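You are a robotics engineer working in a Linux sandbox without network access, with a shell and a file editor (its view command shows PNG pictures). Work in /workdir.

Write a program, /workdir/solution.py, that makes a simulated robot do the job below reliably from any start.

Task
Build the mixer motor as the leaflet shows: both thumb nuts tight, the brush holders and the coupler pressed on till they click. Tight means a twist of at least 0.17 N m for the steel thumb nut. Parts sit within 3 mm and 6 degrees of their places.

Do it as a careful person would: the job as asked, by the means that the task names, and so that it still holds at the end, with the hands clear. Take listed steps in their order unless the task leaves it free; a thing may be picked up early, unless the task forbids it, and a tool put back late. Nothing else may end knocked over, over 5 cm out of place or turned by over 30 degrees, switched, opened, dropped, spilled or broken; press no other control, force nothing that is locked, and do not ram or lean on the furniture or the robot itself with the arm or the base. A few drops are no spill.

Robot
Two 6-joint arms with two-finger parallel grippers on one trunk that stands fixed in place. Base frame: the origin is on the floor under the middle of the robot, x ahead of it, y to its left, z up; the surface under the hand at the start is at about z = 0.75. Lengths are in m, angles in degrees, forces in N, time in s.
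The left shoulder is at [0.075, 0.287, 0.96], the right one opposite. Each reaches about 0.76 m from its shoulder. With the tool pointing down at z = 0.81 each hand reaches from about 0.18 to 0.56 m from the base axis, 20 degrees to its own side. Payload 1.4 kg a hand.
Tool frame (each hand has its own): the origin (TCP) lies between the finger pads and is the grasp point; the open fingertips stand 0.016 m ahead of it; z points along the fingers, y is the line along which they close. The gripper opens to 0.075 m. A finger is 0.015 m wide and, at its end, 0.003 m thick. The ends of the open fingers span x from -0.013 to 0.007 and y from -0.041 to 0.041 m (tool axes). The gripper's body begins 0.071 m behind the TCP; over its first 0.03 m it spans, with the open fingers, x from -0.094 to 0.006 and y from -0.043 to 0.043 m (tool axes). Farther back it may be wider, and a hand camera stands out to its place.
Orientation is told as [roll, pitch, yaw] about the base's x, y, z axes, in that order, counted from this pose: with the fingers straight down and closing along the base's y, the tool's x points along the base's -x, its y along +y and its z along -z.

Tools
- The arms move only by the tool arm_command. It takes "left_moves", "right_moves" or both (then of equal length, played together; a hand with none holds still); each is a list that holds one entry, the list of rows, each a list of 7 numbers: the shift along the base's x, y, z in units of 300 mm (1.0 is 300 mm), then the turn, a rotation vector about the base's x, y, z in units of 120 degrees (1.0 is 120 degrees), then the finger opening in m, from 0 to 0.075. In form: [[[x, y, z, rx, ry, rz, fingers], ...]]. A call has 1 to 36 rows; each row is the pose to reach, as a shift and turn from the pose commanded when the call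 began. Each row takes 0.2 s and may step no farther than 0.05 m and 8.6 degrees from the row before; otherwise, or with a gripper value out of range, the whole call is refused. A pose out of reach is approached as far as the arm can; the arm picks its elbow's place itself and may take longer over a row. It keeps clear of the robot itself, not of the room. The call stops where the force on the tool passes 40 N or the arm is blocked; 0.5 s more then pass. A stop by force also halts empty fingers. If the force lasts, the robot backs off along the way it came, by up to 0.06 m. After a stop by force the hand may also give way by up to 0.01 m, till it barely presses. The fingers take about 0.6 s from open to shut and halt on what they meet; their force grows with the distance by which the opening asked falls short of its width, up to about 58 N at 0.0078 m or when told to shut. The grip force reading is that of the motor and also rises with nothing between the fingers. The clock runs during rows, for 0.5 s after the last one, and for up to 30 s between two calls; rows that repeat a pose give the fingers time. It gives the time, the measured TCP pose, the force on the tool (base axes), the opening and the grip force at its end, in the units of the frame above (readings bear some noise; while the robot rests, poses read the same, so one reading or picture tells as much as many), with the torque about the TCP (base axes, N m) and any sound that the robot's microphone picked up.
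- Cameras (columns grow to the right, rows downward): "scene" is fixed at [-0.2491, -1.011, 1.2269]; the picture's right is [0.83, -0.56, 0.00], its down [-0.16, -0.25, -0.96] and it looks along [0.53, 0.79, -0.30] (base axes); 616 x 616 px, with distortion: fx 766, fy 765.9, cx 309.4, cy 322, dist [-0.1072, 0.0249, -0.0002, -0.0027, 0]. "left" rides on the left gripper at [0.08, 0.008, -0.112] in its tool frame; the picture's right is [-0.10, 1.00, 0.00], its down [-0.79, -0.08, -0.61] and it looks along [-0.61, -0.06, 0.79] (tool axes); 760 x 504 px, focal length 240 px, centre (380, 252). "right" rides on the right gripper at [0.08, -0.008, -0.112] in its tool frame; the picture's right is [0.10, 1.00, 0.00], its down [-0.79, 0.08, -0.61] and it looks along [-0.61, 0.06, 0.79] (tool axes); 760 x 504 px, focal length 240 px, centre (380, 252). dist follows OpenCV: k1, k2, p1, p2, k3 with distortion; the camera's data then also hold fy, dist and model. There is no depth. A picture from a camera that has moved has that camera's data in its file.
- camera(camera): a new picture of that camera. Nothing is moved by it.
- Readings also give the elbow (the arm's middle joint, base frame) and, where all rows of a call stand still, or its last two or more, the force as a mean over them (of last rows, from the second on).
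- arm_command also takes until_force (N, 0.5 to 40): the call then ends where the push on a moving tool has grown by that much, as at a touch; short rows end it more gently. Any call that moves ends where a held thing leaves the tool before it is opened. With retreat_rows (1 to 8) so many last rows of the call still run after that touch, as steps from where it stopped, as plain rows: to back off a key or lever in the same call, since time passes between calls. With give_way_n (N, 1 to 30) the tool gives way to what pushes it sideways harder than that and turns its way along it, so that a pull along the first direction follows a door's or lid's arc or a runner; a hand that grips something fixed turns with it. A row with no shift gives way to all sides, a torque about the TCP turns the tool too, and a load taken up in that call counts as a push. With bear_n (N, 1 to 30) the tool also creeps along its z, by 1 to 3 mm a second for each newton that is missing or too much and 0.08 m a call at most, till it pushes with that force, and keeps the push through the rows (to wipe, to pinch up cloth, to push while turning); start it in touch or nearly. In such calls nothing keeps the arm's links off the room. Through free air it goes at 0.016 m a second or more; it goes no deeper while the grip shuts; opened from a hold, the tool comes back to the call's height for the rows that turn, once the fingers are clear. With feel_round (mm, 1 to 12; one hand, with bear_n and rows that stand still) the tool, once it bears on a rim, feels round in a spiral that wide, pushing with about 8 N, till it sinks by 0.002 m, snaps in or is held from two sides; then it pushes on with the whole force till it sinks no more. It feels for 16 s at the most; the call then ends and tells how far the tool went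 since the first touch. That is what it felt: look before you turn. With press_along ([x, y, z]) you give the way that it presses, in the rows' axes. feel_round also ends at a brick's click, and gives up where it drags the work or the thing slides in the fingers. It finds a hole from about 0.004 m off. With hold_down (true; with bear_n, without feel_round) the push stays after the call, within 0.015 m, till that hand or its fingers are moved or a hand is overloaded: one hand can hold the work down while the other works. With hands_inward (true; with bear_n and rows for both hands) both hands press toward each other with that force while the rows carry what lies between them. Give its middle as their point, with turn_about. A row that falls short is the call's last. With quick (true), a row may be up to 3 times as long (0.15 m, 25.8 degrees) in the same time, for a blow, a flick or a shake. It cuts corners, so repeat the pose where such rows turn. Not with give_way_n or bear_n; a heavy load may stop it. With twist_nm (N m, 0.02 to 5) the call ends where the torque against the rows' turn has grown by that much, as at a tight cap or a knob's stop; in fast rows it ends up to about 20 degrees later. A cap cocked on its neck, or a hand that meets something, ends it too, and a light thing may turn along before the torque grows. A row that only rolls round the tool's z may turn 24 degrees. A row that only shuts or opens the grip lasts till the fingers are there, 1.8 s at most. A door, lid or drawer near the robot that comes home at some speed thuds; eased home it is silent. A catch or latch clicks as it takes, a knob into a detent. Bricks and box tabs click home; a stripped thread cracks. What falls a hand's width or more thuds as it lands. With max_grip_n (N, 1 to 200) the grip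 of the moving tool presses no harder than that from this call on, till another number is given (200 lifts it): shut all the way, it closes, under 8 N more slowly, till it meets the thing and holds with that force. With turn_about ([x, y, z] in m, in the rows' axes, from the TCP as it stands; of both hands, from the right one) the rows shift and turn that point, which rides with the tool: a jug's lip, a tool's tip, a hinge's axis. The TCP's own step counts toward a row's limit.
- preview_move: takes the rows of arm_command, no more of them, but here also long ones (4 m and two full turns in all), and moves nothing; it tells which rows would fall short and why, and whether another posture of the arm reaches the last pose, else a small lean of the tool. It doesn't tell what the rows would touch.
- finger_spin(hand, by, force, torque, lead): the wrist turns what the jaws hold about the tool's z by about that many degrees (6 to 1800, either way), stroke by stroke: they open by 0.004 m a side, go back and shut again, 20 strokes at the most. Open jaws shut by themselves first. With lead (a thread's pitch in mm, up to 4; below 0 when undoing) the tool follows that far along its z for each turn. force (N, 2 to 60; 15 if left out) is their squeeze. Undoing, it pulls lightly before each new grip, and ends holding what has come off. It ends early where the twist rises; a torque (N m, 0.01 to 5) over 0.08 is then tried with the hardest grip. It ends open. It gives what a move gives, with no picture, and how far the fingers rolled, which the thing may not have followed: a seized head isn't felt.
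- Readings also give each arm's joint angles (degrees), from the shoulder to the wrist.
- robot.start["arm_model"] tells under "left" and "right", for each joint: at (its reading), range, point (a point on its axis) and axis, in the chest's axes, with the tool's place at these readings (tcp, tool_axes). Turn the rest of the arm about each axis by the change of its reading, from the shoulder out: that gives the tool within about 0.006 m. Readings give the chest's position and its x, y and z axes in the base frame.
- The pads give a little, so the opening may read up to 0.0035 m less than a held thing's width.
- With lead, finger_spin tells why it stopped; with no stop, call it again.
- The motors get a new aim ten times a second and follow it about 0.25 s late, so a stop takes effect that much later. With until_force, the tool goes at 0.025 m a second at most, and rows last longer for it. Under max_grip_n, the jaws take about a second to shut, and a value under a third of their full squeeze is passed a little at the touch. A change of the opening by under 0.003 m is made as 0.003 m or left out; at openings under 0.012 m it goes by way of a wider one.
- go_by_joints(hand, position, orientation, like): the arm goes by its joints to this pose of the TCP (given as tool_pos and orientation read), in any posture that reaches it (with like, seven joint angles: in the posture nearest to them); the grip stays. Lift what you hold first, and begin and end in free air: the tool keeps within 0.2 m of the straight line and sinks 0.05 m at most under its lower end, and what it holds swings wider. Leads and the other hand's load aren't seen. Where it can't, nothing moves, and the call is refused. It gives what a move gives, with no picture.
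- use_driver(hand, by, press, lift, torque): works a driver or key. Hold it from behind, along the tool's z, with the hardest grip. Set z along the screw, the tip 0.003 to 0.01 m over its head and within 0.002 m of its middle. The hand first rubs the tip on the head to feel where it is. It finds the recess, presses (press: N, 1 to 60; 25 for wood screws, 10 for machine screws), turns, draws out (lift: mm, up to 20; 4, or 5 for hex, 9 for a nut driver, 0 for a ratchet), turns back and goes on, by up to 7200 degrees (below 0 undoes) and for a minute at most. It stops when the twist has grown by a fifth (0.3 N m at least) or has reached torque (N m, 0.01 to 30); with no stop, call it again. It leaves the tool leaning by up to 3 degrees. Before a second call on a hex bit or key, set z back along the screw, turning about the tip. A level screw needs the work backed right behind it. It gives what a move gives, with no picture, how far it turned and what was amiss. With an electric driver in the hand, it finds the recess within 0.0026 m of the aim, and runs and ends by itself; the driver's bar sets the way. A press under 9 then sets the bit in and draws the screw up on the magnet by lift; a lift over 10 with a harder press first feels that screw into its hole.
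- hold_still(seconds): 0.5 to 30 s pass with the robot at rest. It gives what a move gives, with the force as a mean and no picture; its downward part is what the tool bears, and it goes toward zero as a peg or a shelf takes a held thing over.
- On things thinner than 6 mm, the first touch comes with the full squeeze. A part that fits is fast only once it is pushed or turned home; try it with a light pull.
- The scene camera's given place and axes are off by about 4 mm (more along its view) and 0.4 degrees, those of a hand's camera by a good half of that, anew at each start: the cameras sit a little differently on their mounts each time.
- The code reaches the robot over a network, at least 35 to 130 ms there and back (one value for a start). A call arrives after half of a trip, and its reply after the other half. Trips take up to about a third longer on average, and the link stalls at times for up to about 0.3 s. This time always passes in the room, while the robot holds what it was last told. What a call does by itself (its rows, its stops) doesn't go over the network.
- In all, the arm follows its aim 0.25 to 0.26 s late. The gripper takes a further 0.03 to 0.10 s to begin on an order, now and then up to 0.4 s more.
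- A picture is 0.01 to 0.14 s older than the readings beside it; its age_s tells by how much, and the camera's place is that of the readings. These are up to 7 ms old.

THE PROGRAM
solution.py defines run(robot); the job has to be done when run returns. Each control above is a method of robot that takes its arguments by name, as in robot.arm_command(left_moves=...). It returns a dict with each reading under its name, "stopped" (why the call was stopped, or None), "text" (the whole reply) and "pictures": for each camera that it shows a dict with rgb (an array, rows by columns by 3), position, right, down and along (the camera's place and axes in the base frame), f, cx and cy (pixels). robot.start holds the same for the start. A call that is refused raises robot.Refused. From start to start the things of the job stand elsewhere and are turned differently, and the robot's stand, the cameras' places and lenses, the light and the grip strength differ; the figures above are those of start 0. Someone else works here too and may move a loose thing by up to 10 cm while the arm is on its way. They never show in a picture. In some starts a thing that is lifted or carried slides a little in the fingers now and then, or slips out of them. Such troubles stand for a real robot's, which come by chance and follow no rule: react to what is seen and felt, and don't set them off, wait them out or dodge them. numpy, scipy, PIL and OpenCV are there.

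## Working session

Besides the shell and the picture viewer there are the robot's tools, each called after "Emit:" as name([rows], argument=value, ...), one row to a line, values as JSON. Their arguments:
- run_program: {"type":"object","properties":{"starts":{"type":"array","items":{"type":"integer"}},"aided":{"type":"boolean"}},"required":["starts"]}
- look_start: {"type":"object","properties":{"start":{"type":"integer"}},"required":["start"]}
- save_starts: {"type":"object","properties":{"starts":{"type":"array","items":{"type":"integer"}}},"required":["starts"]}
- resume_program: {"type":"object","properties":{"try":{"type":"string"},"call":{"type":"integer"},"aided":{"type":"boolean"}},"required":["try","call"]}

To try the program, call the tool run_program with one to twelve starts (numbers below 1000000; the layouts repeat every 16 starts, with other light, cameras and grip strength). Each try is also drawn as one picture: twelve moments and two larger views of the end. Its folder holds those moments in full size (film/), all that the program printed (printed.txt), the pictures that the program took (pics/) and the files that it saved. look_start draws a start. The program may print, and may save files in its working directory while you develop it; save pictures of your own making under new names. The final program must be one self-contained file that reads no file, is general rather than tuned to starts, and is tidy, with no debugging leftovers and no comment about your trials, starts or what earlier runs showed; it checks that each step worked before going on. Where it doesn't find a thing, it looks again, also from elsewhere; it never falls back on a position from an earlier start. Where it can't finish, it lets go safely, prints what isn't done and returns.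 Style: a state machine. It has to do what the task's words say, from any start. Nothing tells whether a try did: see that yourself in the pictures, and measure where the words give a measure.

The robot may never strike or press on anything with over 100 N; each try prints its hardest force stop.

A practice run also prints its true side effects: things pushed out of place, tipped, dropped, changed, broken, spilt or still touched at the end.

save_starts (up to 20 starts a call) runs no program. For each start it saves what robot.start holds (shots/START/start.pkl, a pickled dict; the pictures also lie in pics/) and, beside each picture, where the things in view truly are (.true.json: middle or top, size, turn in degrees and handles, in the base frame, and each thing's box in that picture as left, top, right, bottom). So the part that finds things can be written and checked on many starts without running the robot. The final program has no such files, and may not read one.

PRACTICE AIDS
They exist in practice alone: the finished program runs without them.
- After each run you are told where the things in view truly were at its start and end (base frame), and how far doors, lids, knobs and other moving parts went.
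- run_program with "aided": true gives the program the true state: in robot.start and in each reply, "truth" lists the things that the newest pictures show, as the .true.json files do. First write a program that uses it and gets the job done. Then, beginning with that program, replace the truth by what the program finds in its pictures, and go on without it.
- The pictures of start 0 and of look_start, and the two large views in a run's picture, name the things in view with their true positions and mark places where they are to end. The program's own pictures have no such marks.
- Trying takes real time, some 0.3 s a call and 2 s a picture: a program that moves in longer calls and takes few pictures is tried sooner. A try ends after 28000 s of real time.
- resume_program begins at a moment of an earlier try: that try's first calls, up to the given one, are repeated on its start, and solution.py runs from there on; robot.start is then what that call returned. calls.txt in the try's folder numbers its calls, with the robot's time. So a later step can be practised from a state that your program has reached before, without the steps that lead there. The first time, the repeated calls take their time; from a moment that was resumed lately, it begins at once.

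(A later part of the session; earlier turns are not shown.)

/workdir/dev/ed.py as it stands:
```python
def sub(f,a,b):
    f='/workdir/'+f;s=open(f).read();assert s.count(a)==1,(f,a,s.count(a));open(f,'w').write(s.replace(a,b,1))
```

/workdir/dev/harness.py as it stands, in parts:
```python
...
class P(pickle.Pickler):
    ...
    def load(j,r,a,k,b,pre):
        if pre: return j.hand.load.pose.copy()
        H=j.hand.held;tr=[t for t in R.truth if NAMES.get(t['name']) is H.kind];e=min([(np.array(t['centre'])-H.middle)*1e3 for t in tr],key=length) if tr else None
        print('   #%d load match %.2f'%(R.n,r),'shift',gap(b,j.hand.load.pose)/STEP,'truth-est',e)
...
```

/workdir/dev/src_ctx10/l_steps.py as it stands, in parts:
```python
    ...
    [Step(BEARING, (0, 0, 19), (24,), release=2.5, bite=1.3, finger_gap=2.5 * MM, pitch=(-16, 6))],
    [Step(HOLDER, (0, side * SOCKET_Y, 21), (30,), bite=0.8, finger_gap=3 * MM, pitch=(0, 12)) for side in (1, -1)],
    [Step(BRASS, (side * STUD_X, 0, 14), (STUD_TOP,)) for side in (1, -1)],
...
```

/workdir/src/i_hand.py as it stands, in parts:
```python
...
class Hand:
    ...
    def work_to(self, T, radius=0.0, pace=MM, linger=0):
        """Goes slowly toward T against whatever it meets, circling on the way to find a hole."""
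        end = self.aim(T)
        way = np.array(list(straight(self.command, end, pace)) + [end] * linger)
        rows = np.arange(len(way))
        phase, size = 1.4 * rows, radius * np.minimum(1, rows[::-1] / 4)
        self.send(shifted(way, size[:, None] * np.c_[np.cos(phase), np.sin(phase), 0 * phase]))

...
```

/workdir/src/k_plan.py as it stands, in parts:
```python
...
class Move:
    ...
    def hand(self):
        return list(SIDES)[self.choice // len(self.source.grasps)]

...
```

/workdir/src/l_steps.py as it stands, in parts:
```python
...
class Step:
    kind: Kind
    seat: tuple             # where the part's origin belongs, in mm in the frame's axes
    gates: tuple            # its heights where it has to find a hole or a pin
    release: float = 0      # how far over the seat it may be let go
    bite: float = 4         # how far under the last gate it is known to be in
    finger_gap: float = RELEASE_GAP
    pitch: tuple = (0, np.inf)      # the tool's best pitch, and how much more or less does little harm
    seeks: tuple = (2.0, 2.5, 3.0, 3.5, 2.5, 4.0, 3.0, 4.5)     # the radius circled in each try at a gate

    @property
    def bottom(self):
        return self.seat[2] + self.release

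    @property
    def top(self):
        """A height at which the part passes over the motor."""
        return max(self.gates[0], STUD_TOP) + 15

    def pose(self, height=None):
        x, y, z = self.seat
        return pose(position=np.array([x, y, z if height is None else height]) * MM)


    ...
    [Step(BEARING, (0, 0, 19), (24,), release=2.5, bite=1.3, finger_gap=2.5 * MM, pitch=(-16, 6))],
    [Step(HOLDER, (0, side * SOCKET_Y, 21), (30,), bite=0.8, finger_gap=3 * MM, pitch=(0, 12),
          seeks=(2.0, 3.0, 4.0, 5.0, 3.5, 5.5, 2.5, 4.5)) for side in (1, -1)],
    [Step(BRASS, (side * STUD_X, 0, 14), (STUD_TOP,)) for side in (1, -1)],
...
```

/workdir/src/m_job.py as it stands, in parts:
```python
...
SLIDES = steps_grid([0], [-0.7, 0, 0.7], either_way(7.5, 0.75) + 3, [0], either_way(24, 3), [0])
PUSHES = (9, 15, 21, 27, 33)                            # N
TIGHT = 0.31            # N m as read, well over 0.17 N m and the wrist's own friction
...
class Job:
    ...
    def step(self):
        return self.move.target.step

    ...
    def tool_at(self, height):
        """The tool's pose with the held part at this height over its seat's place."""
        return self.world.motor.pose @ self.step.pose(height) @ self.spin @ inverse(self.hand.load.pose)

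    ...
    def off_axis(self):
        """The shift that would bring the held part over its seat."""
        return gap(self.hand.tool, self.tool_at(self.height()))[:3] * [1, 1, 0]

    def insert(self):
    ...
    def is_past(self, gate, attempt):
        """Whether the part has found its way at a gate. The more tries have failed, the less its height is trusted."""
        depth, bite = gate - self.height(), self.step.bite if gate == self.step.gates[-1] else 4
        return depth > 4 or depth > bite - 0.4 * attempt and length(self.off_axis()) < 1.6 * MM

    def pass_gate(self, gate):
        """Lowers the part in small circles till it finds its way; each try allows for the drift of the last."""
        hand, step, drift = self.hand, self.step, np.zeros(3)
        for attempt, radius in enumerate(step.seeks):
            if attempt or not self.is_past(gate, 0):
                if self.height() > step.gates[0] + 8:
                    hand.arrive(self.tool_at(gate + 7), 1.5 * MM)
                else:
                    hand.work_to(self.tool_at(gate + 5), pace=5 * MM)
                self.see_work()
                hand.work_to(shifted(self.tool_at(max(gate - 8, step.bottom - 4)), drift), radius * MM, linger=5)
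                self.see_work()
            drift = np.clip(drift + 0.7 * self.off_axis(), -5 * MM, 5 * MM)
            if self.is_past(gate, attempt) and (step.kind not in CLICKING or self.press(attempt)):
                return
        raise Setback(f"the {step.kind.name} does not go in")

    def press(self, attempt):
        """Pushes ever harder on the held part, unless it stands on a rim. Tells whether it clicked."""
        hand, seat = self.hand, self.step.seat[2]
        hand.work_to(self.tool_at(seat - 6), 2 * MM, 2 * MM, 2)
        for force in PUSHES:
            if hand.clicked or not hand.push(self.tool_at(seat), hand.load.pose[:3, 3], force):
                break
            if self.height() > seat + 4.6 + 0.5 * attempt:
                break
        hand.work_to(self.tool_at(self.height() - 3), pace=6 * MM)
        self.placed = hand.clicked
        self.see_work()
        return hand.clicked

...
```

```bash
cd /workdir && cat dev/ed.py && python3 - <<'E'
import sys; sys.path.insert(0,'dev')
from ed import sub
sub('src/m_job.py','''        for attempt, radius in enumerate(step.seeks):
            if attempt or not self.is_past(gate, 0):
''','''        for attempt, radius in enumerate(SEEKS):
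            if attempt and gate == step.gates[0]:
                hand.work_to(self.tool_at(gate + 18), pace=5 * MM)
            if attempt or not self.is_past(gate, 0):
''')
sub('src/m_job.py','drift + 0.7 * self.off_axis(), -5 * MM, 5 * MM','drift + 0.4 * self.off_axis(), -4 * MM, 4 * MM')
sub('src/m_job.py','seat + 4.6 + 0.5 * attempt','seat + 4.6 + 0.6 * max(attempt - 3, 0)')
sub('src/m_job.py','''PUSHES = (9,''','''SEEKS = (2.0, 2.0, 2.5, 3.0, 2.0, 3.5, 2.5, 4.0)        # mm, the radius circled in each try at a gate
PUSHES = (9,''')
sub('src/l_steps.py','''    seeks: tuple = (2.0, 2.5, 3.0, 3.5, 2.5, 4.0, 3.0, 4.5)     # the radius circled in each try at a gate
''','')
sub('src/l_steps.py','''    [Step(HOLDER, (0, side * SOCKET_Y, 21), (30,), bite=0.8, finger_gap=3 * MM, pitch=(0, 12),
          seeks=(2.0, 3.0, 4.0, 5.0, 3.5, 5.5, 2.5, 4.5)) for side in (1, -1)],''','''    [Step(HOLDER, (0, side * SOCKET_Y, 21), (30,), bite=0.8, finger_gap=3 * MM, pitch=(0, 12)) for side in (1, -1)],''')
E
cat dev/harness.py; python3 - <<'E'
import pickle,numpy as np
for s in (81,84):
    L=pickle.load(open(f'/workdir/runs/038_start{s}/lens.pkl','rb'))
    print(len(L))
    for e in L[20:60]:
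        n,h,read,cam,w,f,loaded=e
        rel=np.linalg.inv(read)@cam
        print(n,h,(rel[:3,3]*1e3).round(2),round(w,4),np.round(f,1),loaded)
    break
E
```

```text
def sub(f,a,b):
    f='/workdir/'+f;s=open(f).read();assert s.count(a)==1,(f,a,s.count(a));open(f,'w').write(s.replace(a,b,1))
# dev harness: logs, checkpoints, truth comparison. solution.py stub: from harness import run
import sys,os,time,re,glob,traceback,io; sys.path.insert(0,'/workdir/dev')
os.environ['OMP_NUM_THREADS']='1';os.environ['OPENBLAS_NUM_THREADS']='1'
import lib,build,pickle; build.load(globals())
TROUBLES=(Setback,)
np.set_printoptions(suppress=True,precision=2,linewidth=200);cv2.setNumThreads(1)
NAMES={'motor frame':FRAME,'ball bearing':BEARING,'long brass pillar':BRASS,'short blue pillar':BLUE,'stator':STATOR,'armature':ARMATURE,'bearing bridge':BRIDGE,'cooling fan':FAN,'brush holder':HOLDER,'steel thumb nut':NUT,'black coupler':COUPLER,'peg board':BOARD}
STD=('left_','right_','chest','t:')
Rest.__repr__=lambda r:'(%g,%g)'%(r.tip,r.lift)
class Proxy:
    def __init__(s,robot): s.r=robot;s.start=robot.start;s.Refused=robot.Refused;s.n=0;s.truth={};s.t=0;s.job=None;s.last=None;s.log=[];s.lens=[]
    def __getattr__(s,name):
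        def call(**k):
            r=getattr(s.r,name)(**k);s.n+=1;s.last=r;s.t=r.get('t',s.t)
            if r.get('truth'): s.truth=r['truth']
            if name=='camera' and s.job and os.environ.get('LENS','1'):
                h=s.job.hands[k['camera']];p=r['pictures'][h.name];s.lens.append((s.n,h.name,h.read,pose(np.c_[p['right'],p['down'],p['along']],p['position']),h.width,h.force,h.load is not None))
            extra=[l for l in r['text'].split('\n') if l.strip() and not l.startswith(STD)]
            if name!='camera' and (r.get('stopped') or name!='arm_command' or any('joints allow' not in l for l in extra)): print('   #%d'%s.n,name,{a:b for a,b in k.items() if 'moves' not in a},r.get('stopped'),[l[:400] for l in extra if 'joints allow' not in l])
            return r
        return call
def ident(o):
    if isinstance(o,Proxy): return 'robot'
    if isinstance(o,Kind) and o in KINDS: return 'K%d'%KINDS.index(o)
    if isinstance(o,Step):
        for i,st in enumerate(STAGES):
            if o in st: return 'S%d,%d'%(i,st.index(o))
class P(pickle.Pickler):
    def persistent_id(s,o): return ident(o)
def load_job(f,robot):
    class U(pickle.Unpickler):
        def persistent_load(s,i): return robot if i=='robot' else KINDS[int(i[1:])] if i[0]=='K' else STAGES[int(i[1:].split(',')[0])][int(i.split(',')[1])]
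        def find_class(s,m,n): return globals()[n] if m in('harness','__main__','off') else super().find_class(m,n)
    j=U(open(f,'rb')).load()
    for t in (j.world.everything()+j.world.fitted if j.world else [])+([j.move.source.thing,j.move.target.thing] if j.move else []):
        if isinstance(t.rest,tuple): t.rest=Rest(*t.rest)
    return j
def truth_in_frame(R,kinds=None):
    f=[t for t in R.truth if t['name']=='motor frame']
    if not f: return 'no frame in view'
    f=f[0];F=pose(about('z',f['yaw']),[*f['centre'][:2],.75]);out=[]
    for t in R.truth:
        p=carry(inverse(F),np.array(t['centre']))*1e3
        if t is not f and abs(p[0])<62 and abs(p[1])<45 and (kinds is None or NAMES.get(t['name']) in kinds): out.append('%s (%.1f %.1f z0 %.1f) t%s y%d'%(t['name'].split()[-1],p[0],p[1],p[2]-t['size'][2]*500,t['tilt'],wrap(t['yaw']-f['yaw'])))
    return 'frame %s %s t%s: '%(f['centre'][:2],f['yaw'],f['tilt'])+'; '.join(out)
def wrapm(cls,name,after):
    f=getattr(cls,name)
    def g(self,*a,**k):
        b=after(self,None,a,k,None,True);r=f(self,*a,**k);after(self,r,a,k,b,False);return r
    setattr(cls,name,g)
def install(R):
    def send(h,r,a,k,b,pre):
        if pre: return (h.command.copy(),h.read.copy())
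        R.log.append(dict(n=R.n,t=R.t,hand=h.name,c0=b[0],r0=b[1],rows=np.array(a[0][-3:]),c=h.command,r=h.read,F=h.force,w=h.width,load=h.load.kind.name if h.load else None,state=R.job.state.name))
        if R.job.state.name=='TIGHTEN' and len(a[0])==4 and np.allclose(a[0][0],a[0][3]): print('   #%d twist %.2f lag %.1f'%(R.n,h.twist,np.degrees(gap(h.read,h.command)[5])))
    wrapm(Hand,'send',send)
    def feel(h,r,a,k,b,pre):
        if not pre: print('   #%d work'%R.n,a[1:],'at',(inverse(R.job.world.motor.pose)@h.held.pose)[:3,3]*1e3 if h.load else h.tool[2,3]*1e3-750,'miss',gap(h.tool,a[0])/STEP,'F',h.force)
    wrapm(Hand,'work_to',feel)
    def arr(h,r,a,k,b,pre):
        if not pre: print('   #%d arrive miss'%R.n,gap(h.tool,a[0])/STEP)
    wrapm(Hand,'arrive',arr)
    def fing(h,r,a,k,b,pre):
        if not pre and R.job.state.name!='TIGHTEN': print('   #%d fingers %.1f -> %.1f'%(R.n,a[0]*1e3,h.width*1e3),R.last[h.name+'_finger_force'])
    wrapm(Hand,'set_fingers',fing)
    def look(h,v,a,k,b,pre):
        if pre: return R.n
        if R.n>b+1: print('   #%d UNSETTLED look'%R.n,R.n-b)
        v.n=R.n;R.view=v;os.makedirs('v',exist_ok=True)
        pickle.dump(dict(png=cv2.imencode('.png',v.rgb)[1],f=v.focal,hand=v.hand,joints=v.joints,opening=v.opening,cal=h.calibration.values,truth=R.truth,state=R.job.state.name),open('v/%04d.pkl'%R.n,'wb'))
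    wrapm(Hand,'look',look)
    def load(j,r,a,k,b,pre):
        if pre: return j.hand.load.pose.copy()
        H=j.hand.held;tr=[t for t in R.truth if NAMES.get(t['name']) is H.kind];e=min([(np.array(t['centre'])-H.middle)*1e3 for t in tr],key=length) if tr else None
        print('   #%d load match %.2f'%(R.n,r),'shift',gap(b,j.hand.load.pose)/STEP,'truth-est',e)
    wrapm(Job,'see_load',load)
    def mot(j,r,a,k,b,pre):
        if pre: return j.world.motor.pose.copy()
        tr=[t for t in R.truth if t['name']=='motor frame'];print('   #%d motor match %.2f'%(R.n,r),'shift',gap(b,j.world.motor.pose)/STEP,'part at',j.hand.load and (inverse(j.world.motor.pose)@j.hand.held.pose)[:3,3]*1e3,j.hand.load and truth_in_frame(R,[j.hand.load.kind]).split(':')[-1])
    wrapm(Job,'see_motor',mot)
    def fitd(j,r,a,k,b,pre):
        if not pre: print('   #%d FITTED'%R.n,j.step.kind.name,len(a[0]),'match %.2f'%r,j.offset is not None and j.offset*1e3,truth_in_frame(R,[j.step.kind]).split(':')[-1])
    wrapm(Job,'see_placed',fitd)
    def push(h,r,a,k,b,pre):
        if not pre: print('   #%d push'%R.n,a[2],'at',(inverse(R.job.world.motor.pose)@h.held.pose)[:3,3]*1e3,'miss',gap(h.tool,a[0])/STEP,'F',h.force)
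    wrapm(Hand,'push',push)
    def take(j,r,a,k,b,pre):
        if pre: return
        H=j.hand.held;tr=[t for t in R.truth if NAMES.get(t['name']) is H.kind];e=min([(np.array(t['centre'])-H.middle)*1e3 for t in tr],key=length) if tr else None
        print('   #%d TAKEN miss'%R.n,gap(j.hand.tool,a[0])/STEP,'truth-est',e)
    wrapm(Job,'take',take)
    sa=globals()['see_again']
    def see(thing,view,others,reaches,least):
        b=thing.pose.copy();m=sa(thing,view,others,reaches,least)
        if thing is not R.job.world.motor:
            tr=[t for t in R.truth if NAMES.get(t['name']) is thing.kind];e=min([(np.array(t['centre'])-thing.middle)*1e3 for t in tr],key=length) if tr else None
            print('   #%d SEEN'%R.n,thing.kind.name,'match %.2f'%m,'shift',gap(b,thing.pose)/STEP,'truth-est',e)
        return m
    globals()['see_again']=see
    def upd(w,r,a,k,b,pre):
        if pre: return list(w.things)
        print('   #%d UPDATE lost'%R.n,[(t.kind.name,t.middle) for t in b if t not in w.things],'found',[(t.kind.name,t.middle,t.rest) for t in w.things if t not in b],'missing',[k.name for k in w.missing()])
        print('      truth',[(t['name'],t['centre'],t['tilt']) for t in R.truth if t['name'] in NAMES and t['centre'][2]<.83 and min(length(u.middle-t['centre']) for u in w.everything())>.005 and length((w.motor.middle-t['centre'])[:2])>.045])
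    wrapm(World,'update',upd)
def show(job,R,tag='',kinds=None,look=True):
    h=job.hand;F=h.force;txt=[l[:300] for l in h.text.split('\n') if l.strip() and not l.startswith(STD) and 'joints allow' not in l]
    if look: h.look()
    p=carry(inverse(job.world.motor.pose),h.held.pose[:3,3] if h.load else h.tool[:3,3])*1e3
    print('#%d %s'%(R.n,tag),'est',p,'cmd-read',gap(h.read,h.command)/STEP,'F',F,'w %.1f'%(h.width*1e3),truth_in_frame(R,kinds))
def run(robot):
    out=sys.stdout;sys.stdout=open('out.txt','w',buffering=1);R=Proxy(robot);cfg={}
    exec(open('/workdir/dev/cfg.py').read(),globals(),cfg);globals().update(cfg)
    start=int(os.getcwd().split('start')[-1].split('_')[0].split('/')[0]);job=None
    if robot.start.get('t',0)>0 or 't' not in robot.start:
        f=cfg['RESUME'];f=f[start] if isinstance(f,dict) else f;later=f[2:];f=glob.glob('/workdir/runs/%s_start%d/ck/%04d_*'%(f[0],start,f[1]));f=max(f,key=os.path.getmtime);job=load_job(f,R);R.n=int(os.path.basename(f).split('_')[0]);print('resumed',f)
        if later:
            R.n=later[0]
            for h in job.hands.values(): h.note(robot.start);h.forget_command()
    else: job=Job(R)
    R.job=job;install(R);os.makedirs('ck',exist_ok=True);t0=time.time()
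    try:
        while job.state is not State.END:
            st=job.state;m=job.move
            with open('ck/%04d_%s.pkl'%(R.n,st.name),'wb') as f: P(f).dump(job)
            print('== #%d %s t=%.0f real=%.0f cpu=%.0f'%(R.n,st.name,R.t,time.time()-t0,time.process_time()),'%s %s pitch %d pinch %d cost %.1f %s -> %s'%(m.source.thing.kind.name,m.hand,m.grasp.pitch,PINCHES[m.source.thing.kind].index(m.grasp.pinch),m.cost,(m.source.thing.middle,m.source.thing.rest),job.step.seat if job.step else (m.target.thing.middle,m.target.thing.rest)) if st is State.PICK else '')
            if cfg.get('hook') and cfg['hook'](job,R): break
            job.advance()
            if st.name in('RELEASE','HAUL') and R.truth: print('   TRUTH',truth_in_frame(R,[job.step.kind] if job.move and job.step else []))
            if os.path.exists('/workdir/STOP') or os.path.exists('STOP'): break
    except Exception: traceback.print_exc(file=sys.stdout);print(traceback.format_exc()[-600:],file=out)
    pickle.dump(R.log,open('moves.pkl','wb'));pickle.dump(R.lens,open('lens.pkl','wb'));print('end',job.state,'left',sum(map(len,job.stages)),'t',R.t,'calls',R.n,'real',round(time.time()-t0),file=out)
177
45 right [  79.04   -7.73 -111.33] 0.0302 [-0.7 -2.  -0.6] False
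47 right [  79.05   -8.32 -110.68] 0.0302 [-1.4 -1.3 -1.3] False
49 right [  79.52   -7.2  -111.  ] 0.0302 [-0.5 -0.3 -0.6] False
51 right [  79.5    -7.14 -111.34] 0.0302 [3.5 1.9 0.5] False
53 right [  80.27   -7.64 -111.21] 0.0302 [ 0.6  0.6 -0.4] False
55 right [  80.02   -7.54 -111.33] 0.0302 [0.5 0.3 0.2] False
57 right [  80.13   -7.92 -111.14] 0.0302 [-3.9  0.6 -0.1] False
59 right [  80.21   -8.01 -111.2 ] 0.0302 [-1.6  0.2  0.3] False
61 right [  80.21   -8.01 -111.2 ] 0.0302 [-1.7  0.8 -1.2] False
64 right [  79.82   -7.74 -111.12] 0.0302 [ 0.8 -0.3 -0.5] False
68 right [  79.72   -7.24 -111.12] 0.0302 [-2.3 -1.2 -0.1] False
77 right [  80.28   -6.73 -111.23] 0.0127 [ 3.1  0.5 -0.1] True
79 right [  79.56   -7.59 -110.97] 0.0127 [-0.3  0.5 -0.5] True
87 right [  79.72   -7.24 -110.69] 0.0318 [-0.7  0.3 -0.8] False
89 right [  79.01   -6.19 -111.35] 0.0318 [-4.2 -2.2  0. ] False
91 right [  78.89   -7.02 -111.34] 0.0318 [-0.1 -0.4 -0.2] False
98 right [  78.94   -7.7  -110.87] 0.012 [-1.   1.1  0.6] True
106 right [  78.73   -7.62 -111.02] 0.0321 [ 0.7  0.4 -1.2] False
108 right [  79.53   -7.68 -111.01] 0.0321 [-1.8 -0.8  0.1] False
111 right [  79.05   -7.48 -110.87] 0.029 [-0.5  1.2  1. ] False
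121 right [  79.41   -7.86 -110.62] 0.03 [-0.4  0.3 -0.6] False
127 left [  79.79    8.13 -111.95] 0.0301 [-0.6 -0.4  1. ] False
136 left [  78.67    8.62 -112.4 ] 0.0246 [-2.4  1.9  0.4] True
138 left [  79.65    8.34 -112.2 ] 0.0246 [-0.6 -0.3  0.1] True
146 left [  79.4     8.42 -111.56] 0.0437 [-0.1 -0.1 -0.2] False
149 right [  79.43   -7.61 -111.  ] 0.03 [0.1 0.6 0.5] False
156 right [  79.85   -7.76 -111.22] 0.0242 [0.5 0.6 0.7] True
158 right [  80.03   -7.72 -111.18] 0.0242 [-0.1  0.2  0.2] True
160 right [  80.05   -7.91 -111.24] 0.0242 [-0.3 -0.6  2.9] True
162 right [  80.05   -7.91 -111.24] 0.0242 [-0.3 -1.3  3.3] True
164 right [  80.05   -7.91 -111.24] 0.0242 [-1.5 -1.5  3.3] True
168 right [  78.74   -6.82 -111.07] 0.0315 [-0.1 -0.5  0.3] False
170 right [  80.06   -7.33 -111.18] 0.0315 [-0.1 -0.1  1.3] False
177 right [  79.29   -7.63 -111.06] 0.022 [-0.1 -0.2 -0.2] True
185 right [  79.16   -7.75 -110.67] 0.041 [ 3.2  3.7 -0.2] False
187 right [  77.97   -7.61 -110.93] 0.041 [ 2.   5.4 -0.6] False
189 right [  78.84   -8.   -111.38] 0.041 [-0.3 -1.4  0. ] False
199 right [  79.66   -7.83 -111.47] 0.0298 [-0.8 -1.1  1.1] True
207 right [  80.26   -7.46 -111.65] 0.0477 [ 0.1 -0.5 -0.9] False
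209 right [  80.22   -7.41 -111.58] 0.0477 [ 0.3  0.1 -0.1] False
```

```bash
cd /workdir && cat src/e_view.py && python3 - <<'E'
import pickle,numpy as np
from scipy.spatial.transform import Rotation
np.set_printoptions(suppress=True,precision=2,linewidth=200)
for s in (81,):
    L=pickle.load(open(f'/workdir/runs/038_start{s}/lens.pkl','rb'))
    ref=[np.linalg.inv(e[2])@e[3] for e in L if e[0]==164][0]
    for e in L[10:60]:
        n,h,read,cam,w,f,loaded=e
        if h!='right':continue
        now=cam@np.linalg.inv(ref)
        d=(now[:3,3]-read[:3,3])*1e3; r=np.degrees(Rotation.from_matrix(now[:3,:3]@read[:3,:3].T).as_rotvec())
        print(n,h,d,r,loaded)
    print(cam)
    np.set_printoptions(precision=7);print(cam)
E
```

```text
# ---------------------------------------------------------------- pictures

TONE_SCALE = 8000.0
TONES = (np.log(np.arange(256) + 30.0) * TONE_SCALE).astype(np.uint16)
VIEW_SLACK = np.array([0.4, 0.45, 0.3, 0.06, 0.06, 0.12])       # mm and degrees that a calibration leaves open


class View:
    """A picture of a hand camera, with the place that it was taken from."""

    def __init__(self, picture, calibration, joints, opening):
        self.rgb = np.ascontiguousarray(picture["rgb"], np.uint8)
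        self.focal, self.centre = picture["f"], np.array([picture["cx"], picture["cy"]]) - 0.5
        self.hand, self.joints, self.opening = calibration.hand, joints, opening
        self.mount = calibration.mount
        self.camera = calibration.tool_at(joints) @ self.mount

    @property
    def eye(self):
        return self.camera[:3, 3]

    @property
    def tool(self):
        return self.camera @ inverse(self.mount)

    def local(self, points):
        return (points - self.eye) @ self.camera[:3, :3]

    def project(self, points):
        local = self.local(points)
        return self.focal * local[..., :2] / np.maximum(local[..., 2:], 0.005) + self.centre

    def slopes(self, points):
        """How the pixels of points move when these are shifted: [point, pixel axis, base axis]."""
        local = self.local(points)
        depth = np.maximum(local[:, 2], 0.005)[:, None, None]
        axes = self.camera[:3, :3].T
        return self.focal * (axes[:2] - local[:, :2, None] / depth * axes[2]) / depth

    def rays(self, pixels):
        return np.c_[(pixels - self.centre) / self.focal, np.ones(len(pixels))] @ self.camera[:3, :3].T

    def covers(self, points):
        pixels = self.project(points)
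        size = np.array(self.rgb.shape[1::-1])
        return (self.local(points)[..., 2] > 0.02) & (pixels > 3).all(-1) & (pixels < size - 4).all(-1)

    def sees(self, points):
        """In the picture and beside the gripper."""
        seen = self.covers(points)
        pixels = self.project(points[seen]).astype(int)
        seen[seen] = self.open_field[pixels[:, 1], pixels[:, 0]] > 0
        return seen

    def behind(self, points, things):
        """Which points the gripper or one of the things hides."""
        to_tool = inverse(self.tool)
        out = hidden(self.mount[:3, 3], carry(to_tool, points), gripper_solids(round(self.opening / MM)), -1.0 * MM)
        for thing in things:
            to_thing = inverse(thing.pose)
            out |= hidden(carry(to_thing, self.eye), carry(to_thing, points), thing.kind.shape.solids, -0.3 * MM)
        return out

    @cached_property
    def open_field(self):
        mask = np.full(self.rgb.shape[:2], 255, np.uint8)
        for piece in gripper_pieces(self.opening):
            corners = self.project(carry(self.tool, np.maximum(piece, [-1, -1, -0.15])))
            cv2.fillConvexPoly(mask, cv2.convexHull(corners.round().astype(np.int32)), 0)
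        return cv2.erode(mask, np.ones((15, 15), np.uint8))

    @cached_property
    def tones(self):
        return cv2.GaussianBlur(TONES[self.rgb], (0, 0), 0.6)

    @cached_property
    def edgels(self):
        """Pixel, normal (as an angle) and weight of every point on an edge."""
        gx, gy = (cv2.Scharr(self.tones, cv2.CV_32F, *d, scale=1 / 16 / TONE_SCALE) for d in ((1, 0), (0, 1)))
        total = np.ones((1, 3), np.float32) / 3
        xx, yy, xy = (cv2.transform(term, total) for term in (gx * gx, gy * gy, gx * gy))
        strength = np.sqrt(np.hypot(xx - yy, 2 * xy))
        floor = max(0.03, 3 * np.median(strength[::5, ::5]))
        rows, columns = np.nonzero(strength[1:-1, 1:-1] > floor)
        at = rows + 1, columns + 1
        normal = 0.5 * np.arctan2(2 * xy[at], xx[at] - yy[at])
        pixels, across = np.c_[at[1], at[0]].astype(np.float32), np.c_[np.cos(normal), np.sin(normal)]
        before, here, after = sample(strength, pixels - across), strength[at], sample(strength, pixels + across)
        ridge = (here > before) & (here >= after)
        pixels += across * (0.5 * (before - after) / np.minimum(before + after - 2 * here, -1e-6))[:, None]
        weight = here ** 2 / (here ** 2 + (2 * floor) ** 2)
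        return pixels[ridge], normal[ridge], weight[ridge]

    @cached_property
    def edge_field(self):
        """Per pixel, the edges near it as a vector at twice their normal's angle."""
        return gather(*self.edgels, self.rgb.shape[:2], 1.0)

    def colours(self, points):
        return sample(self.rgb, self.project(points)).astype(float)


def sample(image, pixels):
    flat = pixels.reshape(-1, 2).astype(np.float32)
    padded = np.zeros((-(-(len(flat) + 1) // 256) * 256, 2), np.float32)
    padded[:len(flat)] = flat
    values = cv2.remap(image, padded.reshape(-1, 256, 2), None, cv2.INTER_LINEAR, borderMode=cv2.BORDER_REPLICATE)
    return values.reshape((-1,) + image.shape[2:])[:len(flat)].reshape(pixels.shape[:-1] + image.shape[2:])


def gather(spots, normal, weight, size, blur):
    """Edge points as a field of doubled-angle vectors; a clear line gives length 1."""
    corner = np.floor(spots).astype(int)
    keep = (corner >= 0).all(1) & (corner < np.array(size[::-1]) - 1).all(1)
    corner, share, normal, weight = corner[keep], (spots - corner)[keep], normal[keep], weight[keep]
    index = (corner[:, 1] * size[1] + corner[:, 0])[:, None] + [0, 1, size[1], size[1] + 1]
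    x, y = share.T
    shares = np.c_[(1 - y) * (1 - x), (1 - y) * x, y * (1 - x), y * x]
    field = np.dstack([np.bincount(index.ravel(), (shares * (weight * wave(2 * normal))[:, None]).ravel(),
                                   size[0] * size[1]).reshape(size) for wave in (np.cos, np.sin)])
    return cv2.GaussianBlur(field.astype(np.float32), (0, 0), blur) * float(np.sqrt(2 * np.pi * (blur ** 2 + 1 / 6)))
29 right [ 0.17  0.76 -0.49] [-0.06  0.17 -0.01] False
31 right [-0.01  0.17 -0.99] [-0.11  0.22 -0.06] False
33 right [ 0.    0.67 -0.15] [-0.1   0.1   0.04] False
35 right [-0.48  0.19 -0.61] [-0.16  0.08 -0.13] False
37 right [ 0.56  0.83 -0.4 ] [-0.13  0.2  -0.06] False
39 right [-0.28 -0.13 -0.79] [-0.19  0.1  -0.12] False
41 right [-0.44  1.34 -0.81] [-0.12  0.19  0.14] False
43 right [ 0.03  0.55 -0.48] [-0.13  0.12  0.05] False
45 right [-0.28  0.5  -0.27] [-0.26  0.05 -0.05] False
47 right [ 1.08 -0.8  -0.55] [-0.16  0.19 -0.21] False
49 right [ 0.22  0.78 -0.41] [-0.14  0.17  0.08] False
51 right [-0.18  0.45 -0.32] [-0.23  0.23 -0.01] False
53 right [ 0.03  0.26 -0.01] [-0.09  0.07  0.07] False
55 right [ 0.13  0.26 -0.01] [-0.01  0.13  0.07] False
57 right [-0.02  0.15 -0.16] [0.03 0.03 0.03] False
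59 right [-0.22  0.13 -0.11] [-0.01  0.06  0.02] False
61 right [-0.22  0.13 -0.11] [-0.01  0.06  0.02] False
64 right [ 0.02  0.07 -0.34] [-0.12  0.15  0.04] False
68 right [ 0.45  0.27 -0.14] [-0.08  0.08 -0.01] False
77 right [-0.29  1.26 -0.36] [-0.03  0.25  0.09] True
79 right [ 0.24  0.12 -0.49] [-0.02  0.18  0.01] True
87 right [ 0.39  0.28 -0.59] [-0.11  0.08 -0.03] False
89 right [-0.8   1.66 -0.13] [-0.22  0.09  0.12] False
91 right [ 0.03  1.09 -0.11] [-0.21  0.07  0.03] False
98 right [ 0.13  0.65 -0.72] [-0.24  0.14  0.07] True
106 right [ 0.29  0.81 -0.56] [-0.27  0.07  0.06] False
108 right [-0.2   0.45 -0.48] [-0.26  0.05  0.04] False
111 right [-0.27  1.03 -0.05] [-0.16  0.07  0.05] False
121 right [-0.31  0.69 -0.6 ] [-0.22  0.02  0.07] False
149 right [ 0.45 -0.22 -0.42] [-0.03  0.08  0.04] False
156 right [ 0.18 -0.11 -0.09] [ 0.02 -0.    0.01] True
158 right [ 0.21 -0.09 -0.01] [-0.05  0.01  0.06] True
160 right [ 0.   -0.01  0.01] [-0.01 -0.   -0.  ] True
162 right [ 0.   -0.01  0.01] [-0. -0. -0.] True
164 right [ 0. -0.  0.] [0. 0. 0.] True
168 right [ 1.02 -1.24 -0.49] [-0.05  0.03 -0.17] False
170 right [ 0.31  0.52 -0.09] [-0.06  0.08  0.08] False
177 right [ 0.14  0.56 -0.25] [-0.19  0.03  0.01] True
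185 right [ 0.12  0.7  -0.79] [-0.25  0.16  0.07] False
187 right [-1.49  0.06 -1.47] [-0.32  0.04  0.08] False
189 right [-0.72  0.32 -0.56] [-0.18 -0.04  0.05] False
199 right [-0.12 -0.3   0.26] [-0.08  0.15 -0.14] True
207 right [-0.14  0.63 -0.2 ] [-0.04  0.18  0.01] False
209 right [-0.04  0.63 -0.18] [-0.04  0.17  0.01] False
[[ 0.49 -0.04  0.87  0.3 ]
 [ 0.87 -0.01 -0.49 -0.21]
 [ 0.03  1.    0.03  0.82]
 [ 0.    0.    0.    1.  ]]
[[ 0.4911 -0.0352  0.8704  0.3031]
 [ 0.8707 -0.0097 -0.4917 -0.2089]
 [ 0.0258  0.9994  0.0259  0.825 ]
 [ 0.      0.      0.      1.    ]]
```

```bash
cd /workdir && ls runs | head -20 && ls runs/004_start0 2>/dev/null | head; cat dev/gt.py | head -60; cat src/d_arm.py src/f_calibrate.py
```

```text
002_start0
003_start2
004_start0
004_start2
005_start5
006_start0
006_start15
007_start15
008_start1
008_start12
008_start13
008_start14
008_start15
008_start4
008_start6
008_start7
009_start2
009_start7
010_start7
011_start2
calls.txt
film
film.png
log.pkl
pics
printed.txt
sfm.pkl
solution.py
# ground-truth camera poses: free SfM aligned (similarity) on the true parts
from off import *
def simil(A,B):
    a,b=A.mean(0),B.mean(0);U,S,Vt=np.linalg.svd((B-b).T@(A-a));D=np.diag([1,1,np.linalg.det(U@Vt)]);R=U@D@Vt;s=(S*np.diag(D)).sum()/((A-a)**2).sum();return s,R,b-s*R@a
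def gt(s):
    dn=f'/workdir/runs/008_start{s}';L=lib.load_log(dn);cal={h:Calibration(h) for h in SIDES}
    S=pickle.load(open(dn+'/sfm.pkl','rb'));V=[mkview(l,cal) for l in L if l['cam']!='scene'];cnt=np.bincount(S['ci'][S['e']<1],minlength=len(V))
    for v,T in zip(V,S['Ts']): v.camera=T.copy()
    tr={(t['name'],tuple(t['centre'])):t for l in L for t in l['truth'] or [] if t['name'] in NAMES};TT=[true_thing(t) for t in tr.values() if t['name']!='peg board']
    W=[v for v,c in zip(V,cnt) if c>40];X=S['X'].copy()
    for it in range(4):
        A=[];B=[];M=[]
        for t in TT:
            u=Thing(t.kind,t.pose.copy());seen=sightings(u,W,[o for o in TT if o is not t],10)
            if len(seen)<3: continue
            r=(12,4,2,2)[it];st=(2,1,1,1)[it]
            u.pose=best_of(nudged(u.pose,steps_grid(either_way(r,st),either_way(r,st),either_way(r*.7,st),[0],[0],[0])),seen)
            m=refine(u,seen,np.array([20,20,20,.3,.3,3.]));A.append(u.middle);B.append(t.middle);M.append(m)
        A,B,M=map(np.array,(A,B,M));k=M>.3
        for j in range(3):
            sc,R,t=simil(A[k],B[k]);e=(sc*A@R.T+t-B)*1e3;k=(M>.3)&(length(e)<max(1.5,2.5*np.median(length(e[k]))))
        for v in V: v.camera=pose(R@v.camera[:3,:3],sc*R@v.eye+t)
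        X=sc*X@R.T+t
        print(s,it,k.sum(),len(k),round(sc,4),np.degrees(turn_vector(R)),e[k].std(0),M.mean().round(2))
    pickle.dump(dict(cams=[v.camera for v in V],cnt=cnt,X=X),open(dn+'/gt.pkl','wb'))
if __name__=='__main__':
    for s in sys.argv[1:]: gt(int(s))


# ---------------------------------------------------------------- arm kinematics

SIDES = {"left": 1, "right": -1}
DOWN = np.diag([-1.0, 1.0, -1.0])       # tool axes with the fingers straight down
SHOULDER_OUT, UPPER_ARM, FOREARM, WRIST_LINK = 0.02, 0.264, 0.2523, 0.0739
WRIST_TO_TCP = np.array([0.044, 0.0, 0.1664])
WIDEST = 0.075


def arm_root(hand):
    return np.array([0.06, 0.3 * SIDES[hand], 0.96])


def tool_axes(yaw, pitch=0.0, lean=0.0):
    """Fingers down, turned by yaw; pitch lowers the hand camera, lean rolls sideways."""
    return about("z", yaw) @ about("y", -np.asarray(pitch)) @ about("x", lean) @ DOWN


def joints_for(hand, T):
    """Swing, upper arm and forearm elevation, pitch, lean and roll in degrees. Out of reach, the arm is stretched."""
    R = T[..., :3, :3]
    wrist = T[..., :3, 3] - R @ WRIST_TO_TCP - arm_root(hand)
    swing = angle(wrist[..., 1], wrist[..., 0])
    R = about("z", -swing) @ R
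    pitch = angle(R[..., 0, 2], -R[..., 2, 2])
    lean = np.degrees(np.arcsin(np.clip(R[..., 1, 2], -1, 1)))
    roll = angle(-R[..., 1, 0], R[..., 1, 1])
    out = length(wrist[..., :2]) - SHOULDER_OUT - WRIST_LINK * np.sin(np.radians(pitch))
    up = wrist[..., 2] + WRIST_LINK * np.cos(np.radians(pitch))
    span = np.hypot(out, up)
    fold = (span ** 2 + UPPER_ARM ** 2 - FOREARM ** 2) / (2 * span * UPPER_ARM)
    upper = np.arctan2(up, out) + np.arccos(np.clip(fold, -1, 1))
    fore = angle(up - UPPER_ARM * np.sin(upper), out - UPPER_ARM * np.cos(upper))
    return np.stack([swing, np.degrees(upper), fore, pitch, lean, roll], -1)


def chain(hand, q):
    """The tool pose, and the places of shoulder, elbow, forearm's end and wrist."""
    swing, upper, fore, pitch, lean, roll = np.moveaxis(q, -1, 0)
    plane = about("z", swing)
    points = [arm_root(hand) + SHOULDER_OUT * plane[..., 0]]
    for link, elevation in ((UPPER_ARM, upper), (FOREARM, fore), (WRIST_LINK, pitch - 90)):
        points.append(points[-1] + link * (plane @ about("y", -elevation))[..., 0])
    R = tool_axes(swing, pitch, lean) @ about("z", -roll)
    return pose(R, points[-1] + R @ WRIST_TO_TCP), np.stack(points, -2)


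def joint_room(q):
    """Degrees left to the nearest joint limit; negative where the pose cannot be had."""
    swing, upper, fore, pitch, lean, roll = np.moveaxis(q, -1, 0)
    room = np.stack([100 - np.abs(swing), 135 - upper, (upper - fore - 8) / 2, 161 - upper + fore,
                     88 - np.abs(76.24 + fore - pitch), 88 - np.abs(lean), 118 - np.abs(roll)])
    return room.min(0)


def camera_mount(hand):
    side = SIDES[hand]
    along, right = unit(np.array([-0.08, -0.008 * side, 0.104])), unit(np.array([-0.1 * side, 1, 0]))
    return pose(np.c_[right, np.cross(along, right), along], [0.08, 0.008 * side, -0.1115])


# ---------------------------------------------------------------- the gripper's bulk (tool axes)

def finger_corners(profile):
    """The finger on the +y side, shut; it thickens from the tip to its root."""
    return np.array([(x, y, z) for x, z in profile for y in (0, np.interp(-z, [-16, 8, 56], [3, 6, 25.5]))]) * MM


def box_corners(x0, x1, half_y, z0, z1):
    return np.array([(x, y, z) for x in (x0, x1) for y in (-half_y, half_y) for z in (z0, z1)]) * MM


FINGER = [finger_corners([(6.5, 16), (-5, 16), (-30, -11), (6.5, -11)]),
          finger_corners([(6.5, -8), (-27, -8), (-38, -20), (-38, -68), (6.5, -68), (6.5, -56), (-38, -56)]),
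          finger_corners([(-36, -18), (-96, -51), (-96, -68), (-36, -68), (-36, -56)])]
BODY = [box_corners(-94, 6, 47, -101, -68), box_corners(-75, -13, 31, -200, -100)]
CAMERA = [box_corners(72, 105, 24, -140, -106), box_corners(-15, 75, 12, -132, -114)]


def gripper_pieces(opening):
    fingers = [(piece + [0, opening / 2, 0]) * [1, side, 1] for side in (1, -1) for piece in FINGER]
    return fingers + BODY


@lru_cache(maxsize=None)
def gripper_solids(opening_mm):
    return [half_spaces(piece) for piece in gripper_pieces(opening_mm * MM)]


# ---------------------------------------------------------------- what the readings miss

class Calibration:
    """Joint offsets, sag, and the errors of an arm's root and camera mount (degrees and mm)."""

    USUAL = np.r_[np.zeros(6), 0.04, 0.04, 0.45, 0.82, 0, 0, 0.5, 0, -0.8, 0, np.zeros(6)]
    SPREAD = np.r_[0.3, 0.6, 0.7, 2.3, 1.5, 2.8, 0.015, 0.02, 0.15, 0.1,
                   0.5, 0.5, 0.9, 0.2, 0.35, 0.3, 1.7, 1.5, 2.0, 0.2, 0.2, 0.2]

    def __init__(self, hand, values=USUAL):
        self.hand, self.values = hand, values
        anchor = pose(DOWN, [0.39, 0.3 * SIDES[hand], 0.88])        # mid-reach, where the read position is right
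        q = joints_for(hand, anchor)
        self.usual_bend = self.bend(q)
        self.root = (nudged(pose(position=anchor[:3, 3]), values[10:16] * STEP)
                     @ pose(position=-chain(hand, q + self.usual_bend)[0][:3, 3]))
        self.mount = nudged(camera_mount(hand), values[16:22] * STEP)

    def bend(self, q):
        """By how much the true joints differ from the read ones."""
        T, points = chain(self.hand, q)
        plane = about("z", q[..., 0])
        hand_middle = T[..., :3, 3] + T[..., :3, :3] @ [-0.035, 0, -0.09]
        out = (np.concatenate([points, hand_middle[..., None, :]], -2) * plane[..., None, :, 0]).sum(-1)
        weights = np.array([0, 11.8, 8.8, 3.9, 7.8])
        loads = [-(out[..., k + 1:] - out[..., k, None]) @ weights[k + 1:] for k in range(3)]
        lean_axis = (plane @ about("y", -q[..., 3]))[..., 0]
        loads.append((np.cross(hand_middle - points[..., 3, :], -weights[-1] * UP) * lean_axis).sum(-1))
        bend = np.broadcast_to(self.values[:6], q.shape).copy()
        bend[..., 1:5] += np.stack(loads, -1) * self.values[6:10]
        bend[..., 1:4] = np.cumsum(bend[..., 1:4], -1)
        return bend

    def tool_at(self, q):
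        """The true tool pose at these read joints."""
        return self.root @ chain(self.hand, q + self.bend(q))[0]

    def joints_for(self, T):
        """The joints to be read with the tool truly at T."""
        true = joints_for(self.hand, inverse(self.root) @ T)
        return true - self.bend(true - self.bend(true))

    def rough_joints(self, T):
        """As joints_for, but quick for many poses."""
        return joints_for(self.hand, inverse(self.root) @ T) - self.usual_bend


# ---------------------------------------------------------------- calibration from the survey's pictures

def find_tracks(views):
    """Spots seen in several views: view index, spot index and pixel of each sighting."""
    sift = cv2.SIFT_create(1100, contrastThreshold=0.012, enable_precise_upscale=True)
    pixels, looks = [], []
    for view in views:
        keys, look = sift.detectAndCompute(cv2.cvtColor(view.rgb, cv2.COLOR_RGB2GRAY), view.open_field)
        pixels.append(np.array([key.pt for key in keys]).reshape(-1, 2))
        looks.append(np.sqrt(look / look.sum(1, keepdims=True)) if keys else np.zeros((0, 128), np.float32))
    first = np.cumsum([0] + [len(p) for p in pixels])
    rays = [unit(view.rays(p)) for view, p in zip(views, pixels)]
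    links = [np.zeros((0, 2), int)]
    for i, j in zip(*np.triu_indices(len(views), 1)):
        if length(views[i].eye - views[j].eye) > 0.45 or min(len(pixels[i]), len(pixels[j])) < 12:
            continue
        likeness = looks[i] @ looks[j].T
        a, b = np.arange(len(likeness)), likeness.argmax(1)
        mutual, best = likeness.argmax(0)[b] == a, likeness[a, b]
        likeness[a, b] = 0
        meet = np.abs(np.cross(rays[i], rays[j][b]) @ unit(views[j].eye - views[i].eye)) < 0.13
        keep = mutual & meet & (1 - best < 0.6 * (1 - likeness.max(1)))
        if keep.sum() >= 12:
            a, b = a[keep], b[keep]
            flat = [(pixels[k][m] - views[k].centre) / views[k].focal for k, m in ((i, a), (j, b))]
            fits = cv2.findEssentialMat(*flat, np.eye(3), cv2.RANSAC, 0.99, 0.8 / views[i].focal, 200)[1]
            if fits is not None and fits.sum() >= 10:
                links.append(np.c_[a + first[i], b + first[j]][fits.ravel() > 0])
    links = np.vstack(links)
    spot = connected_components(sparse.coo_matrix((np.ones(len(links)), links.T), (first[-1],) * 2), False)[1]
    seen_in = np.repeat(np.arange(len(views)), np.diff(first))
    view_count = np.bincount(np.unique(np.c_[spot, seen_in], axis=0)[:, 0])
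    keep = ((view_count >= 2) & (view_count >= 0.85 * np.bincount(spot)))[spot]
    return seen_in[keep], np.unique(spot[keep], return_inverse=True)[1], np.vstack(pixels)[keep]


def summed(index, values, count):
    return (sparse.csr_matrix((np.ones(len(index)), (index, np.arange(len(index)))), (count, len(index)))
            @ values.reshape(len(index), -1)).reshape((count,) + values.shape[1:])


def adjust_cameras(views, calibrations, information, pull):
    """One Gauss-Newton step on the views' places and the arms' calibrations, given what the pictures ask
    of the places (in mm and degrees). Returns the places' steps."""
    count, size = 6 * len(views), len(Calibration.SPREAD)
    H, g = np.zeros((count + 2 * size,) * 2), np.zeros(count + 2 * size)
    H[:count, :count], g[:count] = information, pull
    columns = {hand: count + k * size + np.arange(size) for k, hand in enumerate(SIDES)}
    for hand, own in columns.items():
        values = calibrations[hand].values
        H[own, own] += Calibration.SPREAD ** -2
        g[own] += (Calibration.USUAL - values) / Calibration.SPREAD ** 2
        taken = [i for i, view in enumerate(views) if view.hand == hand]
        if not taken:
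            continue
        joints = np.array([views[i].joints for i in taken])
        trials = [Calibration(hand, values + step) for step in np.vstack([np.zeros(size), 1e-3 * np.eye(size)])]
        expected, *varied = (trial.tool_at(joints) @ trial.mount for trial in trials)
        slopes = np.stack([gap(expected, other) / STEP * 1e3 for other in varied], -1)
        misses = gap(expected, np.array([views[i].camera for i in taken])) / STEP
        for i, slope, miss in zip(taken, slopes, misses):
            J, used = np.c_[-np.eye(6), slope] / VIEW_SLACK[:, None], np.r_[6 * i + np.arange(6), own]
            H[np.ix_(used, used)] += J.T @ J
            g[used] += J.T @ (miss / VIEW_SLACK)
    step = np.linalg.solve(H, g)
    for hand, own in columns.items():
        calibrations[hand] = Calibration(hand, calibrations[hand].values + step[own])
    steps = step[:count].reshape(-1, 6)
    for view, own in zip(views, steps):
        view.camera, view.mount = nudged(view.camera, own * STEP), calibrations[view.hand].mount
    return steps


def calibrate_by_spots(views, calibrations):
    """Bundle adjustment on textured spots. Returns the well-known spots, and what they tell of the views' places."""
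    seen_in, spot, pixels = find_tracks(views)
    count, groups = spot.max() + 1, [seen_in == i for i in range(len(views))]
    block_rows = 6 * seen_in[:, None, None] + np.arange(6)[:, None] + np.zeros(3, int)
    block_columns = 3 * spot[:, None, None] + np.arange(3) + np.zeros((6, 1), int)

    def blocks(values):
        return sparse.csr_matrix((values.ravel(), (block_rows.ravel(), block_columns.ravel())),
                                 (6 * len(views), 3 * count))

    def each(function, values):
        return np.concatenate([function(view, values[group]) for view, group in zip(views, groups)])

    for tolerance in (12, 5, 2, 1, 0.7, 0.7):
        eyes, rays = np.array([view.eye for view in views])[seen_in], unit(each(View.rays, pixels))
        across = np.eye(3) - rays[:, :, None] * rays[:, None] + 1e-6 * np.eye(3)
        nearest = across @ (eyes + rays)[..., None]
        places = np.linalg.solve(summed(spot, across, count), summed(spot, nearest, count))[..., 0]
        for _ in range(3):
            points = places[spot]
            miss = pixels - each(View.project, points)
            weight = (each(View.local, points)[:, 2] > 0.05) / (1 + (length(miss) / tolerance) ** 2) / tolerance ** 2
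            to_point = each(View.slopes, points) * MM
            arms = (points - np.array([view.eye for view in views])[seen_in]) / MM
            to_view = -np.dstack([to_point, np.cross(arms[:, None], to_point) * np.radians(1)])
            point_T, view_T = (np.swapaxes(J, 1, 2) * weight[:, None, None] for J in (to_point, to_view))
            V = summed(spot, point_T @ to_point, count) + 1e-5 * np.eye(3)
            point_pull = summed(spot, point_T @ miss[..., None], count)[..., 0]
            V, link = np.linalg.inv(V), view_T @ to_point
            W, Y = blocks(link), blocks(link @ V[spot])
            information = (sparse.block_diag(summed(seen_in, view_T @ to_view, len(views))) - Y @ W.T).toarray()
            pull = summed(seen_in, view_T @ miss[..., None], len(views)).ravel() - Y @ point_pull.ravel()
            steps = adjust_cameras(views, calibrations, information, pull)
            places += (V @ (point_pull - (W.T @ steps.ravel()).reshape(-1, 3))[..., None])[..., 0] * MM
    agree = np.bincount(spot, length(miss) < 1.0)
    sure = (agree >= np.maximum(2, 0.7 * np.bincount(spot))) & (np.trace(V, axis1=1, axis2=2) < 5 ** 2)
    return places[sure], (information, pull - information @ steps.ravel())
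```

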